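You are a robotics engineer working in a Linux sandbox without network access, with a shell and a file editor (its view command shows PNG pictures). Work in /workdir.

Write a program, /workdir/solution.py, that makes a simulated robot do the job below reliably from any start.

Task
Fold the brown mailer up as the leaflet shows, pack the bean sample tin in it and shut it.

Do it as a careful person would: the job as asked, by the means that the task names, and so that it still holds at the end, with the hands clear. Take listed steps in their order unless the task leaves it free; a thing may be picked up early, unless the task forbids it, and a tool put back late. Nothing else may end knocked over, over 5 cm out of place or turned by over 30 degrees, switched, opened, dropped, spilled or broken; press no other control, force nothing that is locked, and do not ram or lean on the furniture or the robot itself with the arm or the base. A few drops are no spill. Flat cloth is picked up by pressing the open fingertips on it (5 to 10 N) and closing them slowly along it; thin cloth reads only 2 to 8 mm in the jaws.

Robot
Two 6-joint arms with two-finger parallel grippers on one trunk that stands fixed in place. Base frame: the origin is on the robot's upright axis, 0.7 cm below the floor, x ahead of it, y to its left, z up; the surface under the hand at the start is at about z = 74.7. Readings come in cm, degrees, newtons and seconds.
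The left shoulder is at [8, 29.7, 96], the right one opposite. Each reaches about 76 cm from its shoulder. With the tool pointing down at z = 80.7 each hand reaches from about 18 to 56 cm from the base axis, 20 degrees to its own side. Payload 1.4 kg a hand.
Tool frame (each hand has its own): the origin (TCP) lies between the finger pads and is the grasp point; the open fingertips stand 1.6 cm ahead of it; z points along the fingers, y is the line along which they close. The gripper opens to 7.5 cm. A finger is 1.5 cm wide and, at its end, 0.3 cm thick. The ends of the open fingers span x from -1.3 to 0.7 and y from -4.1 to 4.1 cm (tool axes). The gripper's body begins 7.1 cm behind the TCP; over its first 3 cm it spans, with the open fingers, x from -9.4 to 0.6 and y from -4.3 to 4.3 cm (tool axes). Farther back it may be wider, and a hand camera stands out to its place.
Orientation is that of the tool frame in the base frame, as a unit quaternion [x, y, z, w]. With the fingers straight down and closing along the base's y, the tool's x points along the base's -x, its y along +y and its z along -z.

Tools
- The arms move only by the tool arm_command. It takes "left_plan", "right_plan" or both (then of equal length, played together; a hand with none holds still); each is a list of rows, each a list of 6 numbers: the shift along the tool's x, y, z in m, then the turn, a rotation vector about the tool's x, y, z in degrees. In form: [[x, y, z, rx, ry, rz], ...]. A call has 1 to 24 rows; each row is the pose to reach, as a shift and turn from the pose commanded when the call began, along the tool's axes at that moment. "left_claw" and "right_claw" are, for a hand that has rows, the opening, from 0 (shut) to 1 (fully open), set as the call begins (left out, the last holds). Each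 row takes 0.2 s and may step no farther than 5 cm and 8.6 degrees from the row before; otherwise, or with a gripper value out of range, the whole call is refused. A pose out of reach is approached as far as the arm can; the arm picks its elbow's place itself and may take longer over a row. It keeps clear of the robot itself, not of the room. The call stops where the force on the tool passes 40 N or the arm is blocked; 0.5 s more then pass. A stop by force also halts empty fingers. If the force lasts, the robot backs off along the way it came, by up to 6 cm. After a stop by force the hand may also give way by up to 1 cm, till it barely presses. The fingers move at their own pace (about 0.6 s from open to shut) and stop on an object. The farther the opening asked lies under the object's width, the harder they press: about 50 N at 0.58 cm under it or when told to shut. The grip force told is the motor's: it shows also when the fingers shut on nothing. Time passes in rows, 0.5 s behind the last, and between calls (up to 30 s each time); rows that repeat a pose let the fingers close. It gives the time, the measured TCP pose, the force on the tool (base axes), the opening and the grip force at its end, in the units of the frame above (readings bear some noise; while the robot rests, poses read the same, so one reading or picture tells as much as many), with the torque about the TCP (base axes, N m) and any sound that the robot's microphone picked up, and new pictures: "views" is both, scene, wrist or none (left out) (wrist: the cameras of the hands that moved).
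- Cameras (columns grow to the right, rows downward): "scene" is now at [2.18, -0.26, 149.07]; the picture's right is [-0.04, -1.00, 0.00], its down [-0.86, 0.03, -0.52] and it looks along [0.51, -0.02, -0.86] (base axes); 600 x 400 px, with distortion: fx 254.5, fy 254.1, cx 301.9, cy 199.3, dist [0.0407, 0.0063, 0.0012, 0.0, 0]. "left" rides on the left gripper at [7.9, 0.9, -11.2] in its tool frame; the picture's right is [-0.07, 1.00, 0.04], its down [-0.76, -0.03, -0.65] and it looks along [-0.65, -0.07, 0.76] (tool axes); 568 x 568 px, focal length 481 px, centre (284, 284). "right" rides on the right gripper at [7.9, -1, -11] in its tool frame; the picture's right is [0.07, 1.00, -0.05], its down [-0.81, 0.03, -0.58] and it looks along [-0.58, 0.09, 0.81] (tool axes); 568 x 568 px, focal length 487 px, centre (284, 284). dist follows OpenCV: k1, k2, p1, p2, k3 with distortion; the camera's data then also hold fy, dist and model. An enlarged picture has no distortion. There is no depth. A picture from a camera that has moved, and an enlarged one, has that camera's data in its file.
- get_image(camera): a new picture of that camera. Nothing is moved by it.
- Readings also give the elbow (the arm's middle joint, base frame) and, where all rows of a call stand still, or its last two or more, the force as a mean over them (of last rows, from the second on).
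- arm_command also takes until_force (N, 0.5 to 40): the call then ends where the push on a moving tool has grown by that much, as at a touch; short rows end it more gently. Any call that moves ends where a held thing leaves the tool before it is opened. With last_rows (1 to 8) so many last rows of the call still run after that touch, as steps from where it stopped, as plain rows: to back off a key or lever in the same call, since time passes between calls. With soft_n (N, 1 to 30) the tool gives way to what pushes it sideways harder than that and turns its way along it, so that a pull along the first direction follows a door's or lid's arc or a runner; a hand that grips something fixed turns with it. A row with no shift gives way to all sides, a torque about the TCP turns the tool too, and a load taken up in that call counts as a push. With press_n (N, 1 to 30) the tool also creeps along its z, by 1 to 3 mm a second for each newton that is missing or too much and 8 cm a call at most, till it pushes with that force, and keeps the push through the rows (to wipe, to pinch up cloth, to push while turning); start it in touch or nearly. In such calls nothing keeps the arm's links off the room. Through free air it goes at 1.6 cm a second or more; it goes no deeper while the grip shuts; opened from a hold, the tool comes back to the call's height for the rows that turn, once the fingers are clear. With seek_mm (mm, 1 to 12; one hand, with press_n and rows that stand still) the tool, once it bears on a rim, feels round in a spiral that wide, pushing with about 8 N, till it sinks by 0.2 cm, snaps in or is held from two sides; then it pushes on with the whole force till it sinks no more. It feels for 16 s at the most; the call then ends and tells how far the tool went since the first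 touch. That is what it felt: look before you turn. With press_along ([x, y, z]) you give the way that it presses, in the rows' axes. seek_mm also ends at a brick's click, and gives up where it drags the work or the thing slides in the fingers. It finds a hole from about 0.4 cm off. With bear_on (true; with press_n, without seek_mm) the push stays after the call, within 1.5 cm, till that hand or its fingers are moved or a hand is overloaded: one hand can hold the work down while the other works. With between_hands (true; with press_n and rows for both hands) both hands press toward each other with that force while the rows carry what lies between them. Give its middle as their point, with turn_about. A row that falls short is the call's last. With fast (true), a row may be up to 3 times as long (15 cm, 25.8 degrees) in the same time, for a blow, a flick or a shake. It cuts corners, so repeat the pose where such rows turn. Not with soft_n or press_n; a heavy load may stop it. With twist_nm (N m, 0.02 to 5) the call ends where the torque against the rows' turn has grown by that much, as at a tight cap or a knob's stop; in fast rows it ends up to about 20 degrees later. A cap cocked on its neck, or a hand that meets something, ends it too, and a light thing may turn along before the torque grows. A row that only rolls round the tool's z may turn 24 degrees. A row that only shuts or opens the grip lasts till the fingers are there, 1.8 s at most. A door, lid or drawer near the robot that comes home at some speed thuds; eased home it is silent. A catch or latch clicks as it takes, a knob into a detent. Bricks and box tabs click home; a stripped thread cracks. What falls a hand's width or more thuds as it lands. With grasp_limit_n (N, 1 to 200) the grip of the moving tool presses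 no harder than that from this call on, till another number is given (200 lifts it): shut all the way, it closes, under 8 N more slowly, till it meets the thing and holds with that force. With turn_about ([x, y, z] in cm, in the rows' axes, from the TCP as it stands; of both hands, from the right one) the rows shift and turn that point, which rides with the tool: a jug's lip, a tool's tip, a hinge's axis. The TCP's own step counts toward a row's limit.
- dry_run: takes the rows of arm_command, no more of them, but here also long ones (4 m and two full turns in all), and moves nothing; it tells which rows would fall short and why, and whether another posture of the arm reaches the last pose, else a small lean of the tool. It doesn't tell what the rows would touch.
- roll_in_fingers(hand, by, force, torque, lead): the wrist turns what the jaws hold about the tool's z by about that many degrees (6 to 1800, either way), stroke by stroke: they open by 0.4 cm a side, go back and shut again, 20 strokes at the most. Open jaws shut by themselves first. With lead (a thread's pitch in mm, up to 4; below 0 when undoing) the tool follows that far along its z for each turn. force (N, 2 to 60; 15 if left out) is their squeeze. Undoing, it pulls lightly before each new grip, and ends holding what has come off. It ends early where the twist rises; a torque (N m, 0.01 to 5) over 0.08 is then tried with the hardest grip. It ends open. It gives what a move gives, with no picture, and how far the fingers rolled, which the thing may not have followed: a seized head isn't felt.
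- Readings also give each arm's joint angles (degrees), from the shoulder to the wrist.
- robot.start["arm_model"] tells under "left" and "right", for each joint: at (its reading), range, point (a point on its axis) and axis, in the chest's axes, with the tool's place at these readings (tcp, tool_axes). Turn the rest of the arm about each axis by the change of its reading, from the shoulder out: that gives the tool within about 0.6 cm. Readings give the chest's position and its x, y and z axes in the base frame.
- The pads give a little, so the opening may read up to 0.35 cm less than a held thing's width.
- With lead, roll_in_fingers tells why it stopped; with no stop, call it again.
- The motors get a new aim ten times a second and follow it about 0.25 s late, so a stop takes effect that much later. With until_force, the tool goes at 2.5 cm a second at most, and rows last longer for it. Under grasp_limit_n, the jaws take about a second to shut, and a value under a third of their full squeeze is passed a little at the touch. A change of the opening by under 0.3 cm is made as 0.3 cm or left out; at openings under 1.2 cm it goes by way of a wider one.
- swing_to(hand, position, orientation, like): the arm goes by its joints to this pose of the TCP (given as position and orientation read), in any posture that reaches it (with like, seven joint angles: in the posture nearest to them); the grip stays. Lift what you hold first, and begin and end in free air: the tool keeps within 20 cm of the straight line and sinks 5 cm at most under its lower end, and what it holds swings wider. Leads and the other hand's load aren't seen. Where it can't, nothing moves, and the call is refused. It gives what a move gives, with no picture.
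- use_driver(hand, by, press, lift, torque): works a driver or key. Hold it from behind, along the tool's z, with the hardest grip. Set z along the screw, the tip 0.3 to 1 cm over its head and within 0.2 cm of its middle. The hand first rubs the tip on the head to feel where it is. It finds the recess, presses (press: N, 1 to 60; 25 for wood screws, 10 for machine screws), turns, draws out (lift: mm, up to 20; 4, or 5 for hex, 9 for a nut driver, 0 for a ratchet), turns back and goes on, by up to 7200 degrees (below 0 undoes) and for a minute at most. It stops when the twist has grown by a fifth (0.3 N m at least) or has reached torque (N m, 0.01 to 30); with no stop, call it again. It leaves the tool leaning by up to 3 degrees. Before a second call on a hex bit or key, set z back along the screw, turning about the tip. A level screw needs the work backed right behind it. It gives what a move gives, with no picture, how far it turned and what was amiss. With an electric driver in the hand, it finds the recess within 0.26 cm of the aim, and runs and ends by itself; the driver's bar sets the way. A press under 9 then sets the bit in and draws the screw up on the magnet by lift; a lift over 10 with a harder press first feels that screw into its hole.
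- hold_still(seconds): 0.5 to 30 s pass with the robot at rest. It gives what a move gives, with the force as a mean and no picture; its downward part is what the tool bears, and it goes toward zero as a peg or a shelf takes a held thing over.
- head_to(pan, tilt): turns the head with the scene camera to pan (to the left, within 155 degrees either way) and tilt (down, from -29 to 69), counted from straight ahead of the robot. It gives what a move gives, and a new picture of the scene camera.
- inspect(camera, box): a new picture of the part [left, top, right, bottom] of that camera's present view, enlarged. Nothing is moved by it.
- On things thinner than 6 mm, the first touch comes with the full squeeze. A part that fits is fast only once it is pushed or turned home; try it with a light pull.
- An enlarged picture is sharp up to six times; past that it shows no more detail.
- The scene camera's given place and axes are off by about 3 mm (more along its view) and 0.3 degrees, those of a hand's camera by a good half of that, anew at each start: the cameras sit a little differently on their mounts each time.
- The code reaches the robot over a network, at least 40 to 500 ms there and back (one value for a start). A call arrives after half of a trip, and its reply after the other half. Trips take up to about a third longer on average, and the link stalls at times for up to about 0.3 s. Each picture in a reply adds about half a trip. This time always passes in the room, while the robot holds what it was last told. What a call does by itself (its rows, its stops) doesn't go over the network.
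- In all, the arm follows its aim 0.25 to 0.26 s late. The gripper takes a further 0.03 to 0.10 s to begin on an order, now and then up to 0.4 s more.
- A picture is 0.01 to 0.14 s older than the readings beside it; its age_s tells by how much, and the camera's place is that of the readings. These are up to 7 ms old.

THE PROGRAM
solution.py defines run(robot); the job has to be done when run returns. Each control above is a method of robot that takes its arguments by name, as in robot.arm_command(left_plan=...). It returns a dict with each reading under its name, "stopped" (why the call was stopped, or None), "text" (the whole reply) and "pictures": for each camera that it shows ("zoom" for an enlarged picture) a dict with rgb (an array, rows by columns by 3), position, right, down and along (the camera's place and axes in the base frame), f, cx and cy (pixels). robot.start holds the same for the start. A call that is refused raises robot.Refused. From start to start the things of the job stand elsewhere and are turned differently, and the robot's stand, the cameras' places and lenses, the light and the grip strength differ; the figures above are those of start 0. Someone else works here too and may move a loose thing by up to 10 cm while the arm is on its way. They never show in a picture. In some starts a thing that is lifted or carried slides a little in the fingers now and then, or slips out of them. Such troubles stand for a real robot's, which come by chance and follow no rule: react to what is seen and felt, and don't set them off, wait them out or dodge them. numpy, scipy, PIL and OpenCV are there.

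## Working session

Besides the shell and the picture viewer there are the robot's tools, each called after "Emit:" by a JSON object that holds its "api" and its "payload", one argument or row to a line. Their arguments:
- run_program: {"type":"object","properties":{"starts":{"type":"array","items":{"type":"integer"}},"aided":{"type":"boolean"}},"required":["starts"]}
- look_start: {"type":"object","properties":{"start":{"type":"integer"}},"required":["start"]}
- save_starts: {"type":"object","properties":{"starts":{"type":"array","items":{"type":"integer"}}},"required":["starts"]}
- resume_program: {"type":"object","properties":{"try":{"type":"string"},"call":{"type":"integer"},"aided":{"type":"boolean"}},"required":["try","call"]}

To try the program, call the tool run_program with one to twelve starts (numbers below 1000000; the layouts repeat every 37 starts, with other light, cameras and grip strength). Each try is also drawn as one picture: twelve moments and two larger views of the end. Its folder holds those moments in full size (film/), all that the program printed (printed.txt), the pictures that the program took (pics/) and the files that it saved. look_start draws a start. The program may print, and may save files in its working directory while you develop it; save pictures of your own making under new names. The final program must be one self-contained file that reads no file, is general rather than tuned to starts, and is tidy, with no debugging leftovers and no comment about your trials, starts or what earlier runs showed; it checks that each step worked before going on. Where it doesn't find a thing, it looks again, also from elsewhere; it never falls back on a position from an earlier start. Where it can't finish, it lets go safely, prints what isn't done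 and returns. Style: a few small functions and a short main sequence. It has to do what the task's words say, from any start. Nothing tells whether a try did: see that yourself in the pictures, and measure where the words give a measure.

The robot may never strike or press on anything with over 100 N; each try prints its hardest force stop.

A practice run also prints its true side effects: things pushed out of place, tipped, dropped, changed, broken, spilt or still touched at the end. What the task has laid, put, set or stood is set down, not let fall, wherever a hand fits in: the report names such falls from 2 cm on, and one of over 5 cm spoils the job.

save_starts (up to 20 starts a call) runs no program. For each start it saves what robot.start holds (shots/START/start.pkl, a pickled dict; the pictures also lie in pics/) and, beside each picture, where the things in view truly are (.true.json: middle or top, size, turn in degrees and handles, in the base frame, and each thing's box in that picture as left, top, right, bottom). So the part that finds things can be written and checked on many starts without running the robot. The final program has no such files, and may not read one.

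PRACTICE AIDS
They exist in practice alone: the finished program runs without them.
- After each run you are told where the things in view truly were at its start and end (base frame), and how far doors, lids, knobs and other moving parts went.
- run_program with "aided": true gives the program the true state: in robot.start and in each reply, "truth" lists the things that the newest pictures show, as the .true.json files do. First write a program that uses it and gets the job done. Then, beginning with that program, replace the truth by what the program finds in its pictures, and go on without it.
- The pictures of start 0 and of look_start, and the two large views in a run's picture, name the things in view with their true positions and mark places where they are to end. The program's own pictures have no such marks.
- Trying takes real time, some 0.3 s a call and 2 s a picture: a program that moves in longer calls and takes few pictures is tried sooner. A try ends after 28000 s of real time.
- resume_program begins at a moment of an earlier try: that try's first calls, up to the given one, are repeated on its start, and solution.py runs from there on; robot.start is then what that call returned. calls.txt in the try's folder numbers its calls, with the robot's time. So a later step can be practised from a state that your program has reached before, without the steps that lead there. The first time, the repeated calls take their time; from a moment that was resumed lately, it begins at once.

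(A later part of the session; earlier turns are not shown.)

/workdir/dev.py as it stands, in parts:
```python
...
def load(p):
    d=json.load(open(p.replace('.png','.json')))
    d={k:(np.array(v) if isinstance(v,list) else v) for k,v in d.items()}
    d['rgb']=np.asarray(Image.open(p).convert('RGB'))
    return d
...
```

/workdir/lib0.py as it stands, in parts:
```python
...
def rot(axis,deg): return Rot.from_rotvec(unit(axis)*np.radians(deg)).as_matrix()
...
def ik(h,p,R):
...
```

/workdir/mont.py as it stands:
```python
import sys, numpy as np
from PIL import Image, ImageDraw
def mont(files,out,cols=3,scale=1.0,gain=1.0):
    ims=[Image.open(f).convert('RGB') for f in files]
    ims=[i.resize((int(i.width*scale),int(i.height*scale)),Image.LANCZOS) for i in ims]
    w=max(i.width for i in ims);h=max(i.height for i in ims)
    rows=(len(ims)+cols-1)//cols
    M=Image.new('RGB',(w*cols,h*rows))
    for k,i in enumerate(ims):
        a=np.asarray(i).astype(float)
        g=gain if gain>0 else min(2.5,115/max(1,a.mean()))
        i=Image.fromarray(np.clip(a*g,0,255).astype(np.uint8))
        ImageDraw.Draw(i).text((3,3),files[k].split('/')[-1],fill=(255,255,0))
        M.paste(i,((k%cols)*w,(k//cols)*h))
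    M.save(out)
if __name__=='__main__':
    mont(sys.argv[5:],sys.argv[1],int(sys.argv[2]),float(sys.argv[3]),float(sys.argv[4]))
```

View /tmp/a.png

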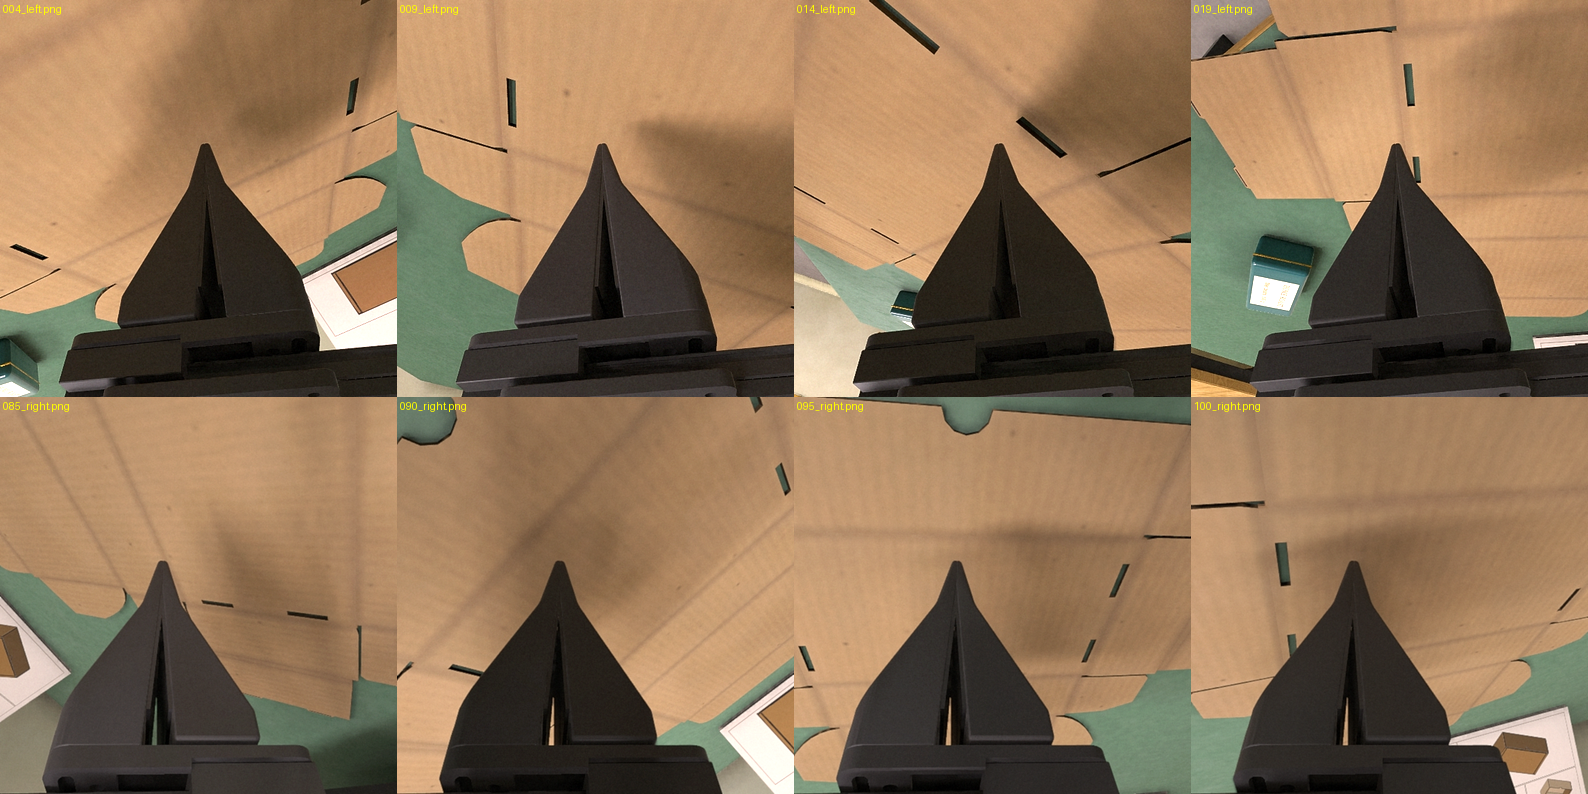

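```bash
cd /workdir; cat > model0.py <<'E'
def mirror(half): return half+[(-u,v) for u,v in half[::-1]]
EAR=[(10.5,6.95),(16.3,6.95),(16.65,7.3),(16.65,11.15),(14.2,12.48),(10.5,12.73)]
WING=[(9.7,13.2),(10.6,13.36),(11.5,13.85),(12.4,14.62),(13.3,15.72),(14.2,17.1),(15.05,18.7),(15.05,23.35),(9.7,25.25)]
HALF={'outer':[(10.85,-6.65),(11.3,-6.8),(17.1,-6.8),(17.1,6.8),(11.3,6.8),(10.85,6.65)],
 'top':[(17.1,-6.4),(17.8,-6.4),(17.8,6.4),(17.1,6.4)],
 'inner':[(17.8,-6.4),(23.85,-6.08),(23.85,-4.75),(24.15,-4.5),(24.15,-2.45),(23.85,-2.2),(23.85,2.2),(24.15,2.45),(24.15,4.5),(23.85,4.75),(23.85,6.08),(17.8,6.4)],
 'bear':EAR,'fear':[(u,-v) for u,v in EAR],'wing':WING}
POLY={'base':mirror([(10.85,-6.65),(10.85,6.65)]),
 'front':mirror([(.4,-11.93),(.85,-12.28),(1.05,-12.9),(10.5,-12.9),(10.5,-6.65)]),
 'back':mirror([(10.5,6.65),(10.5,12.9)]),'lid':mirror([(9.7,12.9),(9.7,25.85)]),
 'tuck':mirror([(9.25,25.85),(9.25,29.3),(9.08,30.2),(8.58,30.93),(7.85,31.43),(6.95,31.6)])}
for k,p in HALF.items():
    POLY['R'+k]=p;POLY['L'+k]=[(-u,v) for u,v in p]
SLOTS=[[(a*u,b*v) for u,v in ((9.88,2.13),(10.36,2.13),(10.36,4.87),(9.88,4.87))] for a in (1,-1) for b in (1,-1)]
def truth_frame(truth):
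    T={t['name']:t for t in truth};m=T['brown mailer']
    known={'front wall':(0,-6.65,0,-9.775),'back wall':(0,6.65,0,9.775),'lid':(0,12.9,0,19.375)}
    for s,n in ((1,'right'),(-1,'left')):
        known[n+' outer wall']=(s*10.85,0,s*13.975,0);known[n+' wall top']=(s*17.1,0,s*17.45,0);known[n+' inner wall']=(s*17.8,0,s*20.95,0)
    A=[(0,0)];B=[m['centre'][:2]]
    for n,k in known.items():
        t=T.get('brown mailer '+n)
        if t and n.endswith(('front wall','back wall','outer wall')): A+=[k[:2]];B+=[t['pivot'][:2]]
        if t and all(abs(x.get('now',0))<1 for x in truth): A+=[k[2:]];B+=[t['centre'][:2]]
    A=np.array(A)@[1,1j];B=np.array(B)@[1,1j]
    a=np.angle(((B-B.mean())*np.conj(A-A.mean())).sum()+10*np.exp(1j*np.radians(m['yaw'])));o=B.mean()-A.mean()*np.exp(1j*a)
    return np.array([o.real,o.imag,(m['centre'][2]+sum(m['foot_top_z']))/3-.14]),rot([0,0,1],np.degrees(a))
E
cat > /tmp/pnp.py <<'E'
import sys,glob;sys.path.insert(0,'/workdir')
exec(open('lib0.py').read());exec(open('model0.py').read())
np.set_printoptions(precision=2,suppress=True,linewidth=160)
S=30;TEX=np.zeros((60*S,60*S),np.uint8)
for p in POLY.values(): cv2.fillPoly(TEX,[np.round((np.array(p)+[30,20])*S*16).astype(np.int32)],255,8,4)
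for p in SLOTS: cv2.fillPoly(TEX,[np.round((np.array(p)+[30,20])*S*16).astype(np.int32)],0,8,4)
TEX=cv2.GaussianBlur(TEX.astype(np.float32)/255,(0,0),1)
def fit(c,O,M,tcp):
    im=cv2.resize(c['rgb'],None,fx=.5,fy=.5,interpolation=cv2.INTER_AREA).astype(np.float32)
    ch=(im[...,0]-im[...,1])/(im.sum(-1)+30);br=im[...,0];ref=np.median(br[ch>.05])
    card=((ch>.03)&(br>.5*ref)).astype(np.float32)
    dark=cv2.morphologyEx((im.max(-1)<.45*ref).astype(np.uint8),cv2.MORPH_OPEN,np.ones((5,5)))
    ok=1-cv2.dilate(dark,np.ones((9,9))).astype(np.float32);ok[245:]=0;ok[95:125,130:160]=0
    C=np.column_stack([c['right'],c['down'],c['along']]);K=np.array([[c['f']/2,0,c['cx']/2-.5],[0,c['f']/2,c['cy']/2-.5],[0,0,1]])
    def render(x):
        dR=Rot.from_rotvec(x[3:],degrees=True).as_matrix();pos=tcp+x[:3]+dR@(c['position']-tcp)
        H=K@(dR@C).T@np.column_stack([M[:,0]/S,M[:,1]/S,O+M@[-30,-20,.28]-pos])
        return cv2.warpPerspective(TEX,H,(284,284))
    x=np.zeros(6)
    for sg in (20,12,7,4,2,1.2):
        B=lambda a:cv2.GaussianBlur(a*ok,(0,0),sg)[::2,::2].ravel()
        for it in range(5):
            r0=render(x);e=B(card-r0);st=np.array([.03]*3+[.15]*3)
            J=np.column_stack([B(render(x+st*np.eye(6)[i])-r0)/st[i] for i in range(6)])
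            w=1/(1+(e/.15)**2);Pr=np.diag([1]*3+[.05]*3)*.3
            x+=np.linalg.solve((J.T*w)@J+Pr,(J.T*w)@e-Pr@x)
    return x,np.abs((card-render(x))*ok).sum(),np.sqrt(np.diag(np.linalg.inv((J.T*w)@J+Pr)))
out=[]
for f in sorted(glob.glob('runs/005*/log.pkl')):
  st,log=pickle.load(open(f,'rb'));O,M=truth_frame(log[0][2]['truth'])
  print(f)
  for h,c,r in log:
    if h in r['pictures'] and h!='zoom':
        p,R=np.array(r[h+'_position']),Rot.from_quat(r[h+'_orientation']).as_matrix()
        x,e,sd=fit(r['pictures'][h],O,M,p)
        q=ik(h,p,R)[0]
        print(h[0],x[:3],x[3:].round(1),'tool',(R.T@x[3:]).round(1),int(e),sd[2].round(2),q.round(),(q-ik(h,*c)[0]).round(1))
        out.append((f,h,p,R,x,e,sd,c))
pickle.dump(out,open('/tmp/pnp.pkl','wb'))
E
python3 /tmp/pnp.py
```

```text
runs/005_start18/log.pkl
l [ 0.42 -0.17  0.23] [ 1.5  0.1 -2.1] tool [-1.5 -1.3  1.7] 1347 0.2 [ 20.  48.  87.  65. 108.  46.] [-0.1 -1.4  1.2 -1.6 -1.2 -1.1]
l [0.07 0.71 0.23] [ 2.9 -0.8 -0.6] tool [-0.8  2.8  0.9] 136 0.13 [ 41.  42.  91.  41.  94. -49.] [-0.3  2.1 -0.6  1.5  1.2  1.2]
l [-0.12  0.32  0.05] [-0.7 -2.1 -2.2] tool [ 0.6 -2.1  2.3] 46 0.75 [30. 65. 60. 77. 80. 52.] [ 0.6  2.1 -0.6  1.2  1.2 -1.1]
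l [-0.11  0.45  0.06] [ 2.6 -0.1 -0.8] tool [-2.1  1.   1.4] 161 0.06 [ 37.  13. 129.  25.  99.  11.] [-0.4  1.4 -0.9  1.6 -0.9  1.1]
l [0.53 0.35 0.11] [ 1.9 -0.7 -2. ] tool [0.4 2.5 1.4] 294 0.07 [ 18.  29. 115.  47.  63. -84.] [ 0.5 -1.2  1.  -1.4  1.   1.1]
l [ 0.1   0.44 -0.1 ] [ 2.1 -1.2 -1.7] tool [-2.1 -0.7  1.9] 159 0.12 [ 33.  33. 104.  35.  74.  36.] [-0.6 -1.4  1.4 -0.9 -1.1 -1.3]
l [-0.26  0.11 -0.07] [ 2.4 -0.1 -0.7] tool [-0.6  1.8  1.7] 89 0.13 [ 29.  22. 127.   9. 106. -49.] [ 0.4  1.8 -1.1  2.  -0.9  1. ]
l [0.31 0.28 0.21] [ 2.4 -1.5 -1.1] tool [-2.2  1.4  1.7] 129 0.1 [ 53.  33. 114.  26. 111. -22.] [ 0.1 -1.6  1.8 -2.1 -0.9 -1. ]
l [0.33 0.31 0.33] [ 2.1 -1.8 -1.2] tool [-2.   2.   1.2] 147 0.13 [ 35.  48.  75.  57.  83. -47.] [ 0.6 -1.9  1.5 -1.9  1.3  1.2]
l [-0.02 -0.01  0.3 ] [ 2.6  0.1 -2.1] tool [-2.2  0.9  2.3] 116 0.09 [ 34.  33. 106.  40. 101.   4.] [ 0.2  1.9 -0.8  1.3 -1.4 -1.4]
l [0.34 0.13 0.05] [ 2.1 -0.7 -2. ] tool [-1.8 -1.2  2. ] 2178 0.08 [ 38.  32. 104.  48. 110.  36.] [-0.4  1.7  1.4 -1.7 -1.1 -1.3]
l [0.27 0.39 0.21] [ 2.  -1.  -1.3] tool [-1.7  1.6  1.2] 136 0.09 [ 40.  29. 106.  46.  86. -29.] [ 0.7 -0.5  0.5 -1.   1.3  1. ]
l [ 0.36 -0.1   0.25] [ 1.7  0.2 -2.5] tool [-2.2 -0.8  1.9] 178 0.27 [ 15.  38. 100.  57.  86.  39.] [ 0.4 -1.3  0.3 -1.2  0.9 -1.2]
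l [0.37 0.36 0.32] [ 1.7 -0.8 -1.3] tool [-1.8  1.2  0.8] 191 0.11 [ 28.  43.  90.  59.  81. -29.] [-0.3 -1.3  0.7 -0.9  1.1  1.1]
l [ 0.19  0.15 -0.16] [ 2.4 -2.  -1. ] tool [-2.7  1.3  1.2] 166 0.08 [ 60.  36. 100.  49. 117. -13.] [-0.   0.3  0.1  0.8 -1.1 -0.8]
l [0.32 0.49 0.02] [ 1.3 -1.  -1.2] tool [-1.4  0.8  1.3] 51 0.2 [ 25.  37.  94.  46.  89. -44.] [-0.1 -1.5  1.2 -1.4  1.5  1. ]
r [-0.65  0.86  0.38] [ 2.1 -2.9  1.6] tool [ 2.8 -2.1 -1.6] 1928 0.12 [ 57.  38.  94.  21.  96. -47.] [-0.3 -1.1  1.4  1.4  0.2  1.1]
r [-0.47  0.66 -0.5 ] [ 1.7 -4.9  0.9] tool [-2.9 -3.8 -2.2] 1328 0.11 [ 44.  39. 103.  22.  81.  60.] [ 0.5  2.  -1.   1.6  1.1 -1.3]
r [-0.47  1.17 -0.31] [ 3.1 -2.8  1.7] tool [-1.1 -4.  -1.8] 379 0.08 [51. 49. 75. 55. 88. 18.] [-0.4 -1.5  1.  -1.2 -1.1  1. ]
r [-0.38  0.78 -0.1 ] [ 1.4 -4.1  1.8] tool [ 0.7 -3.5 -3. ] 930 0.07 [38. 48. 87. 34. 75.  6.] [ 0.2  1.8 -0.2  1.   1.4  1.3]
r [-0.69  1.26 -0.35] [ 2.3 -2.5  1.7] tool [ 3.1 -1.8 -1.1] 3753 0.27 [ 58.  42.  98.  38. 101. -46.] [-0.2  2.  -0.8  0.9 -1.   1.1]
r [-0.53  1.45 -0.04] [ 3.5 -3.2  2.2] tool [ 3.9 -2.8 -2.2] 118 0.13 [ 56.  64.  43.  68.  91. -49.] [ 0.7 -1.6 -0.2 -1.3  1.3  1.2]
r [-0.56  1.05 -0.72] [ 3.4 -2.2  2.6] tool [ 0.4 -4.1 -2.5] 250 0.28 [58. 61. 62. 60. 92. -2.] [-0.5  2.7 -1.6  1.7 -1.  -1.3]
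r [-0.44  1.02 -0.18] [ 2.  -3.6  1.6] tool [ 3.2 -2.3 -1.9] 286 0.08 [ 45.  54.  65.  58.  87. -40.] [0.  2.  0.1 0.4 1.2 1.3]
r [-0.73  0.68  0.24] [ 1.8 -3.7  2.6] tool [-3.  -1.2 -3.6] 2934 0.15 [48. 47. 91. 18. 79. 74.] [-0.5  2.2 -1.1  1.8 -1.1 -1.3]
r [-0.65  0.93  0.16] [ 2.1 -2.   1.8] tool [ 2.3 -2.1 -1.5] 194 0.17 [ 62.  52.  78.  26. 100. -47.] [-0.4  1.8 -1.4  2.1 -1.1  1.3]
r [-0.75  0.84  0.49] [ 0.2 -4.7  2.2] tool [-2.5 -2.6 -3.7] 1238 0.07 [ 34.  39. 104.   6.  82.  60.] [ 0.5  2.  -1.   1.6  1.2 -1. ]
r [-0.46  1.22  0.06] [ 2.6 -3.1  1.7] tool [-2.5 -3.2 -1.6] 1692 0.17 [44. 61. 50. 62. 92. 39.] [-0.2 -1.6  1.1 -1.7 -1.   1. ]
r [-0.77  1.01  0.16] [ 1.1 -1.4  1.5] tool [-0.7 -2.  -1. ] 147 0.16 [ 47.  59.  60.  52. 107.  22.] [-0.5  0.5 -1.   1.8 -1.   1.2]
r [-0.55  1.06 -0.72] [ 2.5 -4.   2.9] tool [-2.3 -3.8 -3.3] 142 0.42 [43. 57. 62. 70. 82. 49.] [ 0.5  2.2 -1.1 -1.   1.3 -0.8]
r [-0.54  0.59 -0.47] [ 3.2 -3.7  2.4] tool [-3.6 -2.  -3.7] 195 0.21 [43. 52. 75. 62. 74. 69.] [-0.3  2.1 -0.8  1.5  1.1 -1.2]
r [-0.48  0.95 -0.3 ] [ 2.  -2.8  1.6] tool [ 1.5 -3.  -1.6] 297 0.15 [ 44.  61.  52.  64.  91. -19.] [-0.3  2.4 -1.4  1.7 -1.1  1.2]
runs/005_start3/log.pkl
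l [ 0.2   0.27 -0.79] [-1.   1.2 -0.5] tool [1.3 1.  0.4] 3677 0.07 [ 51.  48.  80.  49. 117.  46.] [-0.3 -1.4  1.6 -1.7 -1.  -0.9]
l [-0.08  0.48 -0.51] [-0.2  0.2 -1.5] tool [0.1 0.7 1.3] 98 0.16 [41. 49. 79. 36. 86. 68.] [ 0.3  2.3 -0.8  1.3  1.1 -0.8]
l [ 0.06 -0.18 -0.16] [-1.7 -0.4 -0.3] tool [ 1.2 -1.2  0.5] 1452 0.07 [26. 42. 96. 35. 70. -8.] [ 0.4  2.1 -0.9 -0.9  1.1  1.2]
l [ 2.92 -0.97 -0.91] [1.5 3.1 0.3] tool [-2.1  2.8 -0.2] 2491 0.1 [55. 54. 56. 61. 97. 64.] [ 0.1 -2.1  1.9 -2.5 -1.2 -1. ]
l [-0.46 -0.07 -0.73] [-2.   0.3  0.4] tool [ 0.5 -2.  -0.3] 1513 0.12 [ 46.  53.  67.  70. 102. -42.] [ 0.5  1.7 -0.1  0.6 -0.8  1.1]
l [-0.01  0.34 -0.43] [ 1.2 -1.5 -0.4] tool [-1.5 -1.1  0.3] 98 0.4 [49. 55. 67. 61. 91. 35.] [-0.3  2.4 -0.8  1.5  1.  -0.9]
l [-0.11 -0.16 -0.05] [-1.4 -0.3 -0.2] tool [ 0.2 -1.3  0.4] 3793 0.05 [ 28.  27. 116.  30.  66. -43.] [ 0.4  1.4 -0.7  0.6  1.2  1.4]
l [-0.07 -1.64 -2.35] [ 4.7 -9.3  2.4] tool [-10.4  -0.8  -2.4] 535 0.13 [ 37.  46.  74.  61.  87. -23.] [-0.5 -1.6  1.6 -2.  -1.1 -1.1]
l [-0.17 -0.03 -0.52] [-1.2  0.6 -1.9] tool [ 1.8 -0.1  1.4] 152 0.12 [36. 37. 92. 36. 94.  8.] [ 0.5  2.  -0.9  1.4 -0.8 -1. ]
l [-2.08 -4.42 -0.59] [ 12.3 -11.7  23.6] tool [-15.6  10.3 -22.3] 3878 0.17 [ 41.  36.  93.  48.  81. -47.] [-0.3 -1.1  0.4 -1.3  1.2  1. ]
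l [ 3.8  -4.47 -0.9 ] [11.3 -2.2 -0.2] tool [-10.3   5.2  -0.6] 5779 0.17 [ 27.  58.  56.  61.  59. -10.] [ 0.3 -1.7  1.  -0.5  1.3 -1.1]
l [ 0.15  0.16 -0.98] [-2.   1.7 -0.6] tool [ 2.6 -0.3  0.7] 54 0.12 [ 54.  65.  52.  71. 113.  14.] [-0.1 -1.7  1.9 -1.8 -1.3 -1. ]
l [ 0.2   0.26 -0.63] [-1.   0.1 -0.5] tool [ 0.9 -0.3  0.5] 122 0.11 [37. 64. 45. 74. 90. 15.] [-0.   1.9  0.7  0.8  1.2  0.2]
l [-0.22  0.17 -0.29] [-1.4  1.5 -0.9] tool [1.2 1.6 1.1] 40 1.05 [38. 42. 86. 56. 99. 48.] [-0.6  1.9 -0.6  1.1 -1.1 -1.1]
l [ 0.13 -0.79 -2.57] [-0.8 -5.8  0.4] tool [-5.7 -1.5 -0.4] 121 0.25 [ 47.  46.  79.  49.  95. -36.] [-0.5 -1.4 -1.2  1.3  1.1  1.1]
l [ 0.24 -0.1  -0.35] [-1.8 -0.5 -1.1] tool [ 1.8 -0.3  1. ] 625 0.09 [30. 58. 52. 72. 93. 37.] [ 0.2 -2.   1.5 -1.4  0.8 -1.3]
r [ 0.26 -1.11 -0.71] [-2.3  1.1  1. ] tool [ 0.1  2.5 -1. ] 1066 0.16 [ 52.  29. 105.  24.  87.  -1.] [-0.2 -1.   1.1  1.6  0.7  0.9]
r [ 0.08 -0.4  -0.51] [-1.2  1.1  0.6] tool [-0.4  1.6 -0.3] 496 0.06 [ 28.  25. 109.  35.  79. -27.] [-0.4  1.5  0.1 -1.3  0.8  0.7]
r [ 0.17 -0.81 -0.78] [-1.8  1.5  1.8] tool [ 0.9  1.8 -2.2] 3024 0.05 [ 42.  35.  99.  16. 103.  45.] [-0.1 -1.6  1.8  0.8 -0.8 -0.9]
r [ 0.56 -0.84 -0.57] [-1.8  1.3  0.3] tool [ 0.3  1.7 -1.4] 365 0.05 [ 58.  43.  87.  46. 122.  18.] [-0.4 -1.6  1.6 -1.8 -1.2  0.6]
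r [ 0.24 -0.65 -0.46] [-1.7  0.8  0.8] tool [ 0.2  1.9 -0.8] 260 0.09 [ 45.  39.  88.  52.  91. -15.] [ 0.2  1.1  0.8 -1.4  1.2  1.1]
r [-0.19 -0.39 -0.42] [-1.1  2.4  1.8] tool [ 0.8  2.  -2.3] 1486 0.04 [ 32.  26. 121.  14. 108.  46.] [ 0.3  1.7 -0.7  1.3 -1.1 -0.9]
r [ 0.16 -0.29 -0.38] [-1.2  0.9  0.7] tool [ 1.   1.  -0.8] 2204 0.1 [ 26.  30. 103.  27.  89.  30.] [ 0.4 -1.5  1.4 -1.9  1.6  1.2]
r [ 0.19 -0.66 -0.46] [-1.3  1.6  0.6] tool [-0.2  1.9 -0.9] 261 0.1 [ 41.  33. 102.  29. 100.   3.] [-0.2 -1.3  0.6 -0.8 -1.1  0.9]
r [-0.06 -0.73 -0.67] [-2.1  1.3  1.5] tool [ 0.6  2.4 -1.5] 346 0.04 [ 39.  22. 120.  16.  86.   9.] [ 0.5  1.8 -0.8  1.3  1.2 -0.7]
r [ 0.09 -0.41 -0.61] [-1.3  0.8  1.6] tool [ 0.7  1.4 -1.6] 1461 0.05 [ 35.  26. 112.  20.  85.  29.] [ 0.4 -0.9  0.7 -1.  -0.2 -0.9]
r [ 0.21 -0.38 -0.38] [-0.7  0.9  0.1] tool [-1.   0.5  0.4] 130 0.1 [ 35.  36.  90.  60.  66. -70.] [-0.3 -1.   0.9 -1.3 -0.   1. ]
r [ 0.4  -1.13 -0.24] [-1.2  2.2  1.8] tool [ 0.9  1.7 -2.5] 2935 0.06 [ 53.  37.  98.  38. 114.  68.] [-0.5 -1.4  1.2 -1.4 -1.2 -1.4]
r [-0.05 -0.18 -1.  ] [ 0.2 -0.1 -0.9] tool [-0.2 -0.1  0.9] 546 0.1 [42. 56. 64. 67. 87. 18.] [ 0.2 -1.6  1.5 -1.8  1.1  1. ]
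r [-0.17 -0.41 -0.22] [-0.7  1.9  1.3] tool [ 1.1  1.7 -1.4] 304 0.11 [ 31.  35. 101.  50.  91.  40.] [ 0.1  1.6 -0.7  1.2 -0.8 -0.9]
r [ 0.39 -0.97 -0.46] [-1.4  1.   0.7] tool [-0.8  1.7  0. ] 394 0.1 [ 43.  40.  83.  45.  64. -31.] [-0.4 -1.4  1.3 -1.5  0.9  1. ]
r [ 0.06 -0.84 -0.58] [-1.6  2.   0.6] tool [-2.   1.5 -0.6] 540 0.1 [ 49.  37.  97.  48.  88. -45.] [-0.4  2.1 -1.1  1.5 -1.1  0.8]
```

```bash
cd /workdir
cat > lib1.py <<'E'
import numpy as np, cv2, time, pickle
from scipy.spatial.transform import Rotation as Rot
np.set_printoptions(precision=2,suppress=True,linewidth=200)
X,Y,Z=np.eye(3)
def unit(v):
    v=np.asarray(v,float);return v/np.linalg.norm(v)
def rot(axis,deg): return cv2.Rodrigues(unit(axis)*np.radians(deg))[0]
def aim(z,x):
    z=unit(z);x=unit(np.asarray(x,float)-z*np.dot(x,z));return np.column_stack([x,np.cross(z,x),z])
def rv(R): return Rot.from_matrix(R).as_rotvec(degrees=True)
def sind(a): return np.sin(np.radians(a))
def cosd(a): return np.cos(np.radians(a))
SIDE={'left':1,'right':-1}
LO=np.array([-148,-88,2,-88,2,-118.]);HI=np.array([173,118,175,88,178,118.])
def ik(h,p,R):
    s=SIDE[h];W=np.asarray(p,float)-4.4*R[:,0]-16.8*R[:,2]
    d=W-[6,30*s,96];a=np.arctan2(d[1],d[0]);e=np.array([np.cos(a),np.sin(a),0]);n=np.array([-e[1],e[0],0])
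    z=R[:,2];side=np.arcsin(np.clip(z@n,-1,1));pitch=np.arctan2(z@e,z[2])%(2*np.pi)
    f=np.sin(pitch)*e+np.cos(pitch)*Z
    r,hh=d@e-2-7.39*np.sin(pitch),d[2]-7.39*np.cos(pitch)
    D=np.hypot(r,hh);c=(D*D-26.4**2-25.22**2)/(2*26.4*25.22)
    b=np.arccos(np.clip(c,-1,1));q2=np.arctan2(r,hh)-np.arctan2(25.22*np.sin(b),26.4+25.22*np.cos(b))
    x0=np.cos(pitch)*e-np.sin(pitch)*Z;roll=np.arctan2(-x0@R[:,1],x0@R[:,0])
    q4=b+np.radians(14.1)
    q=np.degrees([-s*a,q2,q4,pitch-q2-q4,np.pi/2+s*side,-s*roll])
    S=np.array([6,30*s,96])+2*e
    pts=np.array([S,S+26.4*(np.sin(q2)*e+np.cos(q2)*Z),W-7.39*f,W])
    return q,min((q-LO).min(),(HI-q).min(),(51.6-D)*5),pts
def fk(h,q,jac=False):
    s=SIDE[h];q=np.radians(q);a=-s*q[0];e=np.array([np.cos(a),np.sin(a),0]);n=np.array([-e[1],e[0],0])
    d=lambda t:np.sin(t)*e+np.cos(t)*Z
    B=np.array([6,30*s,96.]);S=B+2*e;E=S+26.4*d(q[1]);K=E+25.22*d(q[1]+q[2]-np.radians(14.1));pitch=q[1:4].sum();W=K+7.39*d(pitch)
    side=s*(q[4]-np.pi/2);z=np.cos(side)*d(pitch)+np.sin(side)*n;x0=d(pitch+np.pi/2);y0=np.cos(side)*n-np.sin(side)*d(pitch)
    c,t=np.cos(q[5]),np.sin(-s*q[5]);R=np.column_stack([c*x0+t*y0,c*y0-t*x0,z]);p=W+R@[4.4,0,16.8]
    if jac: return np.cross([-s*Z,n,n,n,-s*x0,-s*z],p-np.array([B,S,E,K,W,W]))
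    return p,R
KP=np.array([80,80,80,10,10,10.])
def proj(c,P):
    P=np.asarray(P,float)-c['position']
    z=P@c['along'];x=P@c['right']/z;y=P@c['down']/z
    if 'dist' in c:
        k1,k2,p1,p2,k3=c['dist'];r=x*x+y*y;s=1+k1*r+k2*r*r+k3*r**3
        x,y=x*s+2*p1*x*y+p2*(r+2*x*x),y*s+p1*(r+2*y*y)+2*p2*x*y
    return np.stack([c['f']*x+c['cx'],c.get('fy',c['f'])*y+c['cy']],-1)
class Bot:
    def __init__(s,robot):
        s.robot=robot;s.r=robot.start;s.cmd={h:s.read(h) for h in SIDE};s.off={h:np.zeros(3) for h in SIDE}
        s.goal={h:s.pose(h) for h in SIDE};s.log=[]
    def read(s,h): return np.array(s.r[h+'_position']),Rot.from_quat(s.r[h+'_orientation']).as_matrix()
    def pose(s,h):
        p,R=s.read(h);return p+s.off[h],R
    def joints(s,h,p,R): return ik(h,p-s.off[h],R)
    def show(s,h,tag='',pt=(0,0,1.6)):
        p,R=s.pose(h);g,G=s.goal[h]
        print(tag,h[0],'t',s.r['t'],'tip',s.M.T@(p+R@pt-s.O),'err',s.M.T@(p-g),'F',(s.M.T@s.r[h+'_ft_force']).round(1),'m %d'%s.joints(h,p,R)[1],s.r['stopped'] or '',s.r.get('sound',''))
    def move(s,left=None,right=None,step=2.5,turn=5.,hold=0,force=None,**kw):
        paths={}
        for h,w in (('left',left),('right',right)):
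            if w is None: continue
            if isinstance(w,tuple): w=[w]
            p,R=s.pose(h);q0=ik(h,*s.read(h))[0];out=[];sg=np.zeros(6)
            for wp in w:
                P,Q=wp[:2];F=np.array(wp[2],float) if len(wp)>2 else np.zeros(3)
                P=np.asarray(P,float);v=rv(R.T@Q);n=int(max(1,np.ceil(np.linalg.norm(P-p)/step),np.ceil(np.linalg.norm(v)/turn)))
                for k in range(1,n+1):
                    q,m,_=s.joints(h,p+(P-p)*k/n,R@Rot.from_rotvec(v*k/n,degrees=True).as_matrix())
                    if m<1 and k==n: print('LIMIT',h,q,m)
                    sg=np.clip((q-q0)/.08,-1,1);q0=q
                    load=np.clip(.6+.65*sind(q[1]),.5,1.3)
                    lead=sg*np.array([.35,1.65*load,1.1,1.45,1.05,1.05])-np.array([0,.25,.2,0,0,0])
                    lead+=np.degrees(fk(h,q,True)@F/100/KP)
                    out.append(fk(h,q+lead))
                p,R=P,Q
            paths[h]=out;s.goal[h]=(p,R)
        n=max(map(len,paths.values()))+hold
        for h in paths: paths[h]+=[paths[h][-1]]*(n-len(paths[h]))
        rows={h:[] for h in paths};last={h:s.cmd[h] for h in paths}
        for i in range(n):
            m=int(max(max(np.ceil(np.linalg.norm(paths[h][i][0]-last[h][0])/4.8),np.ceil(np.linalg.norm(rv(last[h][1].T@paths[h][i][1]))/8.2),1) for h in paths))
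            for h in paths:
                p,R=last[h];P,Q=last[h]=paths[h][i];v=rv(R.T@Q)
                rows[h]+=[(p+(P-p)*k/m,R@Rot.from_rotvec(v*k/m,degrees=True).as_matrix()) for k in range(1,m+1)]
        for i in range(0,len(rows[h]),24):
            a={}
            for h in rows:
                p,R=s.cmd[h]
                a[h+'_plan']=[[*map(float,R.T@(q-p)/100),*map(float,rv(R.T@Q))] for q,Q in rows[h][i:i+24]]
            s.r=s.robot.arm_command(**a,**kw)
            for l in s.r['text'].split('\n'):
                if not l.startswith(('t:','left_','right_','chest','head')): print('  >>',l)
            if s.r['stopped']:
                print('STOP',s.r['stopped'])
                for h in paths: s.cmd[h]=s.read(h)
                return False
            for h in rows: s.cmd[h]=rows[h][i:i+24][-1]
        return True
    def at(s,P,z,x,pt=(0,0,1.6),F=(0,0,0)):
        R=s.M@aim(z,x);return s.O+s.M@np.asarray(P,float)-R@pt,R,s.M@F
    def zoom(s,P=(0,5,0),w=280,tag=''):
        x,y=proj(s.cam,s.O+s.M@P);x=np.clip(x,w/2,600-w/2);y=np.clip(y,w/3,400-w/3)
        r=s.robot.inspect(camera='scene',box=[int(x-w/2),int(y-w/3),int(x+w/2),int(y+w/3)]);s.truth(r,tag);return r
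    def truth(s,r=None,tag=''):
        T=(r or s.r)['truth'];o=[]
        for t in T:
            n=t['name'].replace('brown mailer','').replace('right ','R').replace('left ','L').replace(' wall','').strip()
            if abs(t.get('now',0))>.5: o.append('%s %.0f'%(n,t['now']))
            if not n: o.append('AT %s yaw %.0f tilt %s'%(s.M.T@(t['centre']-s.O),t['yaw'],t['tilt']))
        print('   #',tag,', '.join(sorted(o)))
E
cat > e3.py <<'E'
def run(robot):
    b=Bot(robot);b.O,b.M=truth_frame(robot.start['truth']);b.off={'left':np.array([0,0,-.4]),'right':np.array([.1,-.3,-.45])}
    b.cam=robot.head_to(pan=0,tilt=62)['pictures']['scene']
    zl=[.3,.2,-1];xl=[-.6,-1,0]
    z=[-sind(35),0,-cosd(35)];x=[0,-1,0];pt=(0,-1.5-.25,1.6)
    b.move(left=b.at([-2,0,4],zl,xl),right=b.at([26,0,4],z,x,pt),left_claw=0,right_claw=.4);b.show('left');b.show('right',pt=pt)
    b.move(left=[b.at([-2,0,.3],zl,xl),b.at([-2,0,.3],zl,xl,F=[0,0,-12])],right=[b.at([26,0,0],z,x,pt),b.at([26,0,0],z,x,pt,[0,0,-3])],step=1);b.show('left');b.show('right',pt=pt)
    b.move(right=[b.at([24,0,0],z,x,pt,[0,0,-2]),b.at([23.5,0,0],z,x,pt,[-5,0,-2])],step=.5,views='wrist');b.show('right',pt=pt);b.truth()
    for a in (5,10,20,30):
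        b.move(right=b.at([10.85+12.8*cosd(a),0,12.8*sind(a)],z,x,pt,[-4*cosd(a)-sind(a),0,-4*sind(a)+cosd(a)]),step=.5,views='both');b.show('right',a,pt=pt);b.truth()
    b.move(right=b.at([28,0,5],z,x,pt),views='both');b.show('right',pt=pt);b.truth()
    robot.hold_still(seconds=10);b.zoom()
E
cat lib1.py model0.py e3.py > solution.py; python3 -c "
from lib1 import *
for h in SIDE:
    q=np.array([20,30,90,40,70,50.]);p,R=fk(h,q);print(ik(h,p,R)[0]);print(abs(fk(h,q,True)-np.array([(fk(h,q+e*.01)[0]-p)/np.radians(.01) for e in np.eye(6)])).max())
"
```

```text
[20. 30. 90. 40. 70. 50.]
0.003471193563152397
[20. 30. 90. 40. 70. 50.]
0.003471193563152397
```

Emit:
{"api": "run_program", "payload": {
  "starts": [3],
  "aided": true
}}

```text
start 3: the program ran to its end; ended at 29 s after 11 calls; force stops 0; side effects: roast box is still touched; picture: runs/006_start3/film.png
truly, at the start (base frame, cm): brown mailer middle [37.5, -1.5, 75.0], turned -86.0 degrees; bean sample tin middle [57.6, -26.7, 76.5], turned -24.0 degrees; brown mailer inside top [37.9, -1.5, 75.1], turned -86.0 degrees; brown mailer right inner wall middle [38.9, -22.4, 75.0], turned to 0.0 degrees (shut 90.0, open 0.0); brown mailer right wall top middle [38.6, -18.9, 75.0], turned to 0.0 degrees (shut 90.0, open 0.0); brown mailer right outer wall middle [38.4, -15.5, 75.0], turned to 0.0 degrees (shut 90.0, open 0.0); brown mailer right front ear middle [28.7, -15.6, 75.0], turned to -0.0 degrees (shut 90.0, open 0.0); brown mailer left front ear middle [26.9, 11.3, 75.0], turned to -0.0 degrees (shut 90.0, open 0.0); brown mailer front wall middle [27.7, -2.2, 75.0], turned to 0.0 degrees (shut 90.0, open 0.0); brown mailer right back ear middle [48.0, -14.3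, 75.0], turned to 0.0 degrees (shut 90.0, open 0.0); brown mailer left outer wall middle [36.5, 12.5, 75.0], turned to 0.0 degrees (shut 90.0, open 0.0); brown mailer left wall top middle [36.3, 15.9, 75.0], turned to 0.0 degrees (shut 90.0, open 0.0); brown mailer left inner wall middle [36.1, 19.4, 75.0], turned to 0.0 degrees (shut 90.0, open 0.0); brown mailer left back ear middle [46.2, 12.6, 75.0], turned to 0.0 degrees (shut 90.0, open 0.0); brown mailer back wall middle [47.3, -0.8, 75.0], turned to -0.0 degrees (shut 90.0, open 0.0); brown mailer right lid wing middle [57.8, -12.2, 75.0], turned to 0.0 degrees (shut 90.0, open 0.0)
truly, at the end (base frame, cm): brown mailer middle [37.5, -1.0, 75.0], turned -86.0 degrees; bean sample tin middle [57.6, -26.7, 76.5], turned -24.0 degrees; brown mailer inside top [37.9, -1.0, 75.1], turned -86.0 degrees; brown mailer front wall middle [27.7, -1.7, 75.0], turned to 0.0 degrees (shut 90.0, open 0.0); brown mailer right inner wall middle [38.9, -21.9, 75.1], turned to 1.0 degrees (shut 90.0, open 0.0); brown mailer back wall middle [47.3, -0.3, 75.0], turned to 0.0 degrees (shut 90.0, open 0.0); brown mailer left outer wall middle [36.5, 13.0, 75.0], turned to 0.0 degrees (shut 90.0, open 0.0); brown mailer right wall top middle [38.7, -18.4, 75.0], turned to 0.9 degrees (shut 90.0, open 0.0); brown mailer left front ear middle [26.9, 11.8, 75.0], turned to 0.0 degrees (shut 90.0, open 0.0); brown mailer left wall top middle [36.3, 16.4, 75.0], turned to -0.0 degrees (shut 90.0, open 0.0); brown mailer left back ear middle [46.2, 13.1, 75.0], turned to 0.0 degrees (shut 90.0, open 0.0); brown mailer right outer wall middle [38.4, -15.0, 75.0], turned to 0.0 degrees (shut 90.0, open 0.0); brown mailer left inner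 wall middle [36.1, 19.9, 75.0], turned to -0.0 degrees (shut 90.0, open 0.0); brown mailer right front ear middle [28.7, -15.1, 75.0], turned to 0.0 degrees (shut 90.0, open 0.0); brown mailer right back ear middle [48.0, -13.8, 75.0], turned to 0.0 degrees (shut 90.0, open 0.0); brown mailer lid middle [56.9, 0.3, 75.0], turned to -0.0 degrees (shut 90.0, open 0.0)
truly, parts that move: brown mailer right inner wall turns from 90 (shut) to 0 (open) degrees: 0 at the start, 0 to 1 on the way, 1 at the end; brown mailer right wall top turns from 90 (shut) to 0 (open) degrees: 0 at the start, 0 to 0.9 on the way, 0.9 at the end; brown mailer right outer wall turns from 90 (shut) to 0 (open) degrees: 0 at the start, 0 to 0 on the way, 0 at the end; brown mailer right front ear turns from 90 (shut) to 0 (open) degrees: -0 at the start, -0 to -0 on the way, 0 at the end; brown mailer left front ear turns from 90 (shut) to 0 (open) degrees: -0 at the start, -0 to -0 on the way, 0 at the end; brown mailer front wall turns from 90 (shut) to 0 (open) degrees: 0 at the start, 0 to 0 on the way, 0 at the end; brown mailer right back ear turns from 90 (shut) to 0 (open) degrees: 0 at the start, 0 to 0 on the way, 0 at the end; brown mailer left outer wall turns from 90 (shut) to 0 (open) degrees: 0 at the start, 0 to 0 on the way, 0 at the end
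  >> left joints allow a turn about the tool's z of: [130.0, -100.0]
  >> right joints allow a turn about the tool's z of: [140.0, -100.0]
 l t 4.1 tip [-2.39 -0.38  3.72] err [-0.37 -0.36 -0.27] F [ 0.6 -0.5  2.7] m 61  
 r t 4.1 tip [26.22 -0.01  3.68] err [ 0.21 -0.03 -0.32] F [-2.1 -5.1  1.1] m 37  
  >> left joints allow a turn about the tool's z of: [140.0, -100.0]
  >> right joints allow a turn about the tool's z of: [140.0, -100.0]
 l t 5.8 tip [-2.35 -0.6   0.1 ] err [-0.33 -0.57 -0.19] F [-0.  -0.3 10.1] m 68  
 r t 5.8 tip [26.11 -0.08  0.09] err [ 0.09 -0.08  0.09] F [-0.2 -0.8  1.1] m 43  
  >> right joints allow a turn about the tool's z of: [130.0, -110.0]
 r t 7.8 tip [23.95  0.06 -0.4 ] err [ 0.41  0.04 -0.41] F [ 8.5  6.2 -2.8] m 47  
   #  AT [-0.21  0.04  0.17] yaw -86 tilt 0
  >> right joints allow a turn about the tool's z of: [130.0, -110.0]
5 r t 9.6 tip [22.   -0.16  1.95] err [-1.46 -0.13  0.86] F [ 1.8 -0.  -3.3] m 44  
   #  AT [-0.5   0.06  0.17] yaw -86 tilt 0, Rinner 1, Rwall top 1
  >> right joints allow a turn about the tool's z of: [130.0, -110.0]
10 r t 11.5 tip [22.04 -0.24  2.88] err [-1.27 -0.21  0.69] F [-1.   0.1 -3.4] m 42  
   #  AT [-0.5   0.06  0.17] yaw -86 tilt 0, Rinner 1, Rwall top 1
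  >> right joints allow a turn about the tool's z of: [130.0, -110.0]
20 r t 13.3 tip [21.38 -0.24  4.83] err [-1.37 -0.19  0.48] F [ 0.4 -0.1 -3.5] m 39  
   #  AT [-0.5   0.06  0.17] yaw -86 tilt 0, Rinner 1, Rwall top 1
  >> right joints allow a turn about the tool's z of: [130.0, -110.0]
30 r t 15.2 tip [20.54 -0.25  6.71] err [-1.29 -0.21  0.33] F [ 0.6 -0.3 -3.9] m 37  
   #  AT [-0.5   0.06  0.17] yaw -86 tilt 0, Rinner 1, Rwall top 1
  >> right joints allow a turn about the tool's z of: [140.0, -100.0]
 r t 17.0 tip [28.2   0.06  5.04] err [0.19 0.06 0.04] F [-2.8 -5.7  0.5] m 32  
   #  AT [-0.5   0.06  0.17] yaw -86 tilt 0, Rinner 1, Rwall top 1
   #  AT [-0.5   0.06  0.17] yaw -86 tilt 0, Rinner 1, Rwall top 1
```

```bash
cd /workdir; d=$(ls -d runs/* | tail -1); python3 mont.py /tmp/a.png 3 .8 0 $(ls $d/pics/*right.png | tail -6)
```

```text
(no output)
```

View /tmp/a.png

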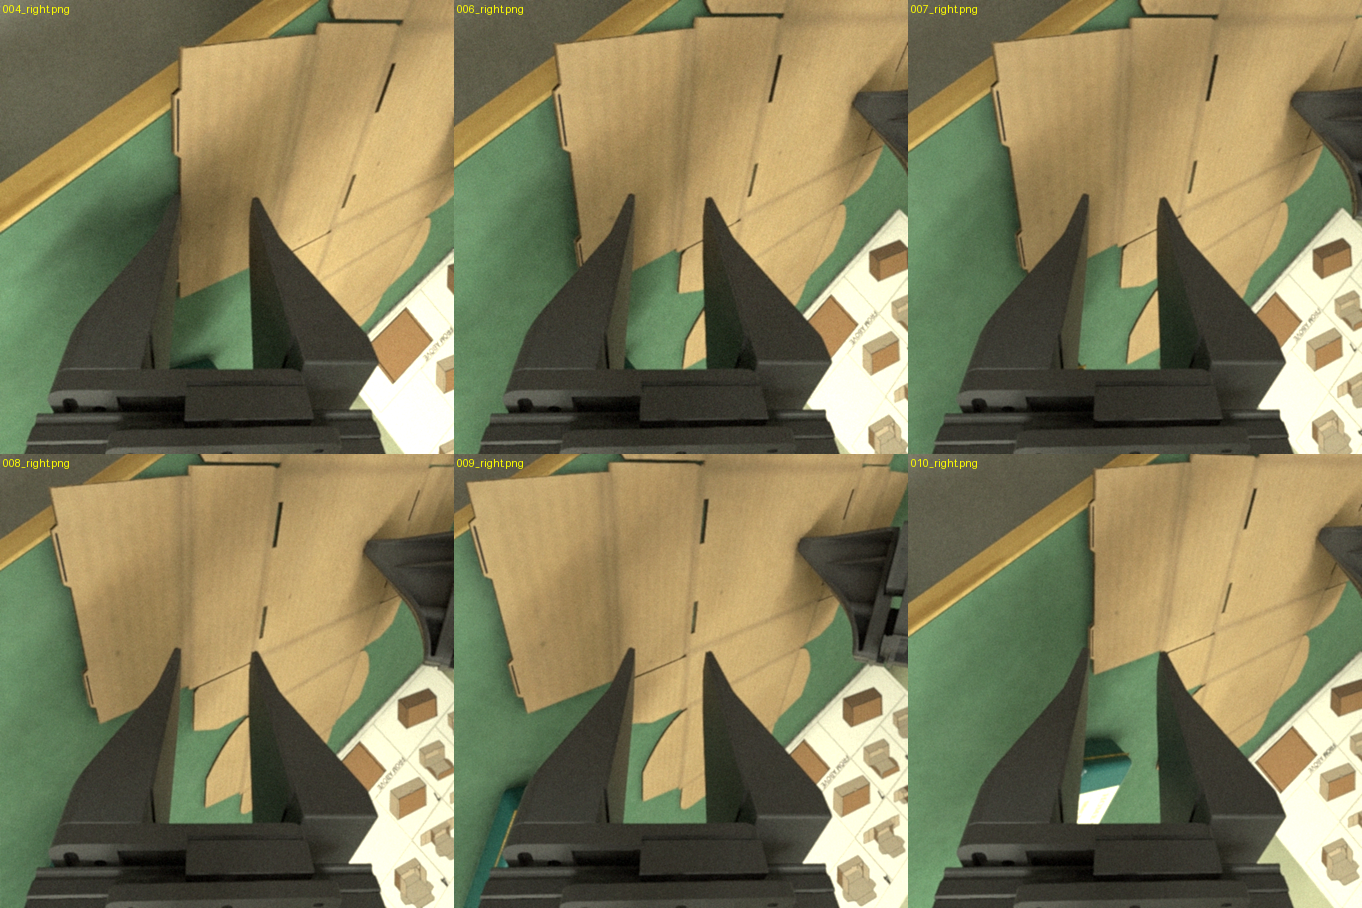

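```bash
cd /workdir; sed -i "s/if not l.startswith(('t:','left_','right_','chest','head')):/if not l.startswith(('t:','left_','right_','chest','head')) and 'joints allow' not in l:/" lib1.py
cat > e3.py <<'E'
def run(robot):
    b=Bot(robot);b.O,b.M=truth_frame(robot.start['truth']);b.off={'left':np.array([0,0,-.4]),'right':np.array([.1,-.3,-.45])}
    b.cam=robot.head_to(pan=0,tilt=62)['pictures']['scene']
    zl=[.3,.2,-1];xl=[-.6,-1,0]
    x=[0,-1,0];pt=(0,-1.5-.25,1.6)
    b.move(left=b.at([-2,0,4],zl,xl),left_claw=0)
    b.move(left=[b.at([-2,0,.3],zl,xl),b.at([-2,0,.3],zl,xl,F=[0,0,-20])],step=1)
    for tilt in (64,50):
        z=[-sind(tilt),0,-cosd(tilt)]
        b.move(right=b.at([26,0,4],z,x,pt),right_claw=.4)
        b.move(right=[b.at([26,0,0],z,x,pt),b.at([26,0,0],z,x,pt,[0,0,-3])],step=1);b.show('right',pt=pt)
        b.move(right=[b.at([24,0,0],z,x,pt,[0,0,-3]),b.at([23,0,0],z,x,pt,[-3,0,-3])],step=.5,views='wrist');b.show('right',pt=pt);b.truth()
        b.move(right=[b.at([23,0,0],z,x,pt,[-8,0,-3])],step=.5,views='wrist');b.show('right',pt=pt);b.truth()
        robot.inspect(camera='right',box=[150,180,300,330])
        for k in range(9):
            p,R=b.cmd['right'];d=np.array([0,0,.4]);b.cmd['right']=(p+d,R)
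            b.r=robot.arm_command(right_plan=[[*(R.T@d/100),0,0,0]],views='wrist');b.show('right',k,pt=pt);b.truth()
        b.move(right=b.at([28,0,5],z,x,pt),views='both');b.truth()
E
cat lib1.py model0.py e3.py > solution.py
```

```text
(no output)
```

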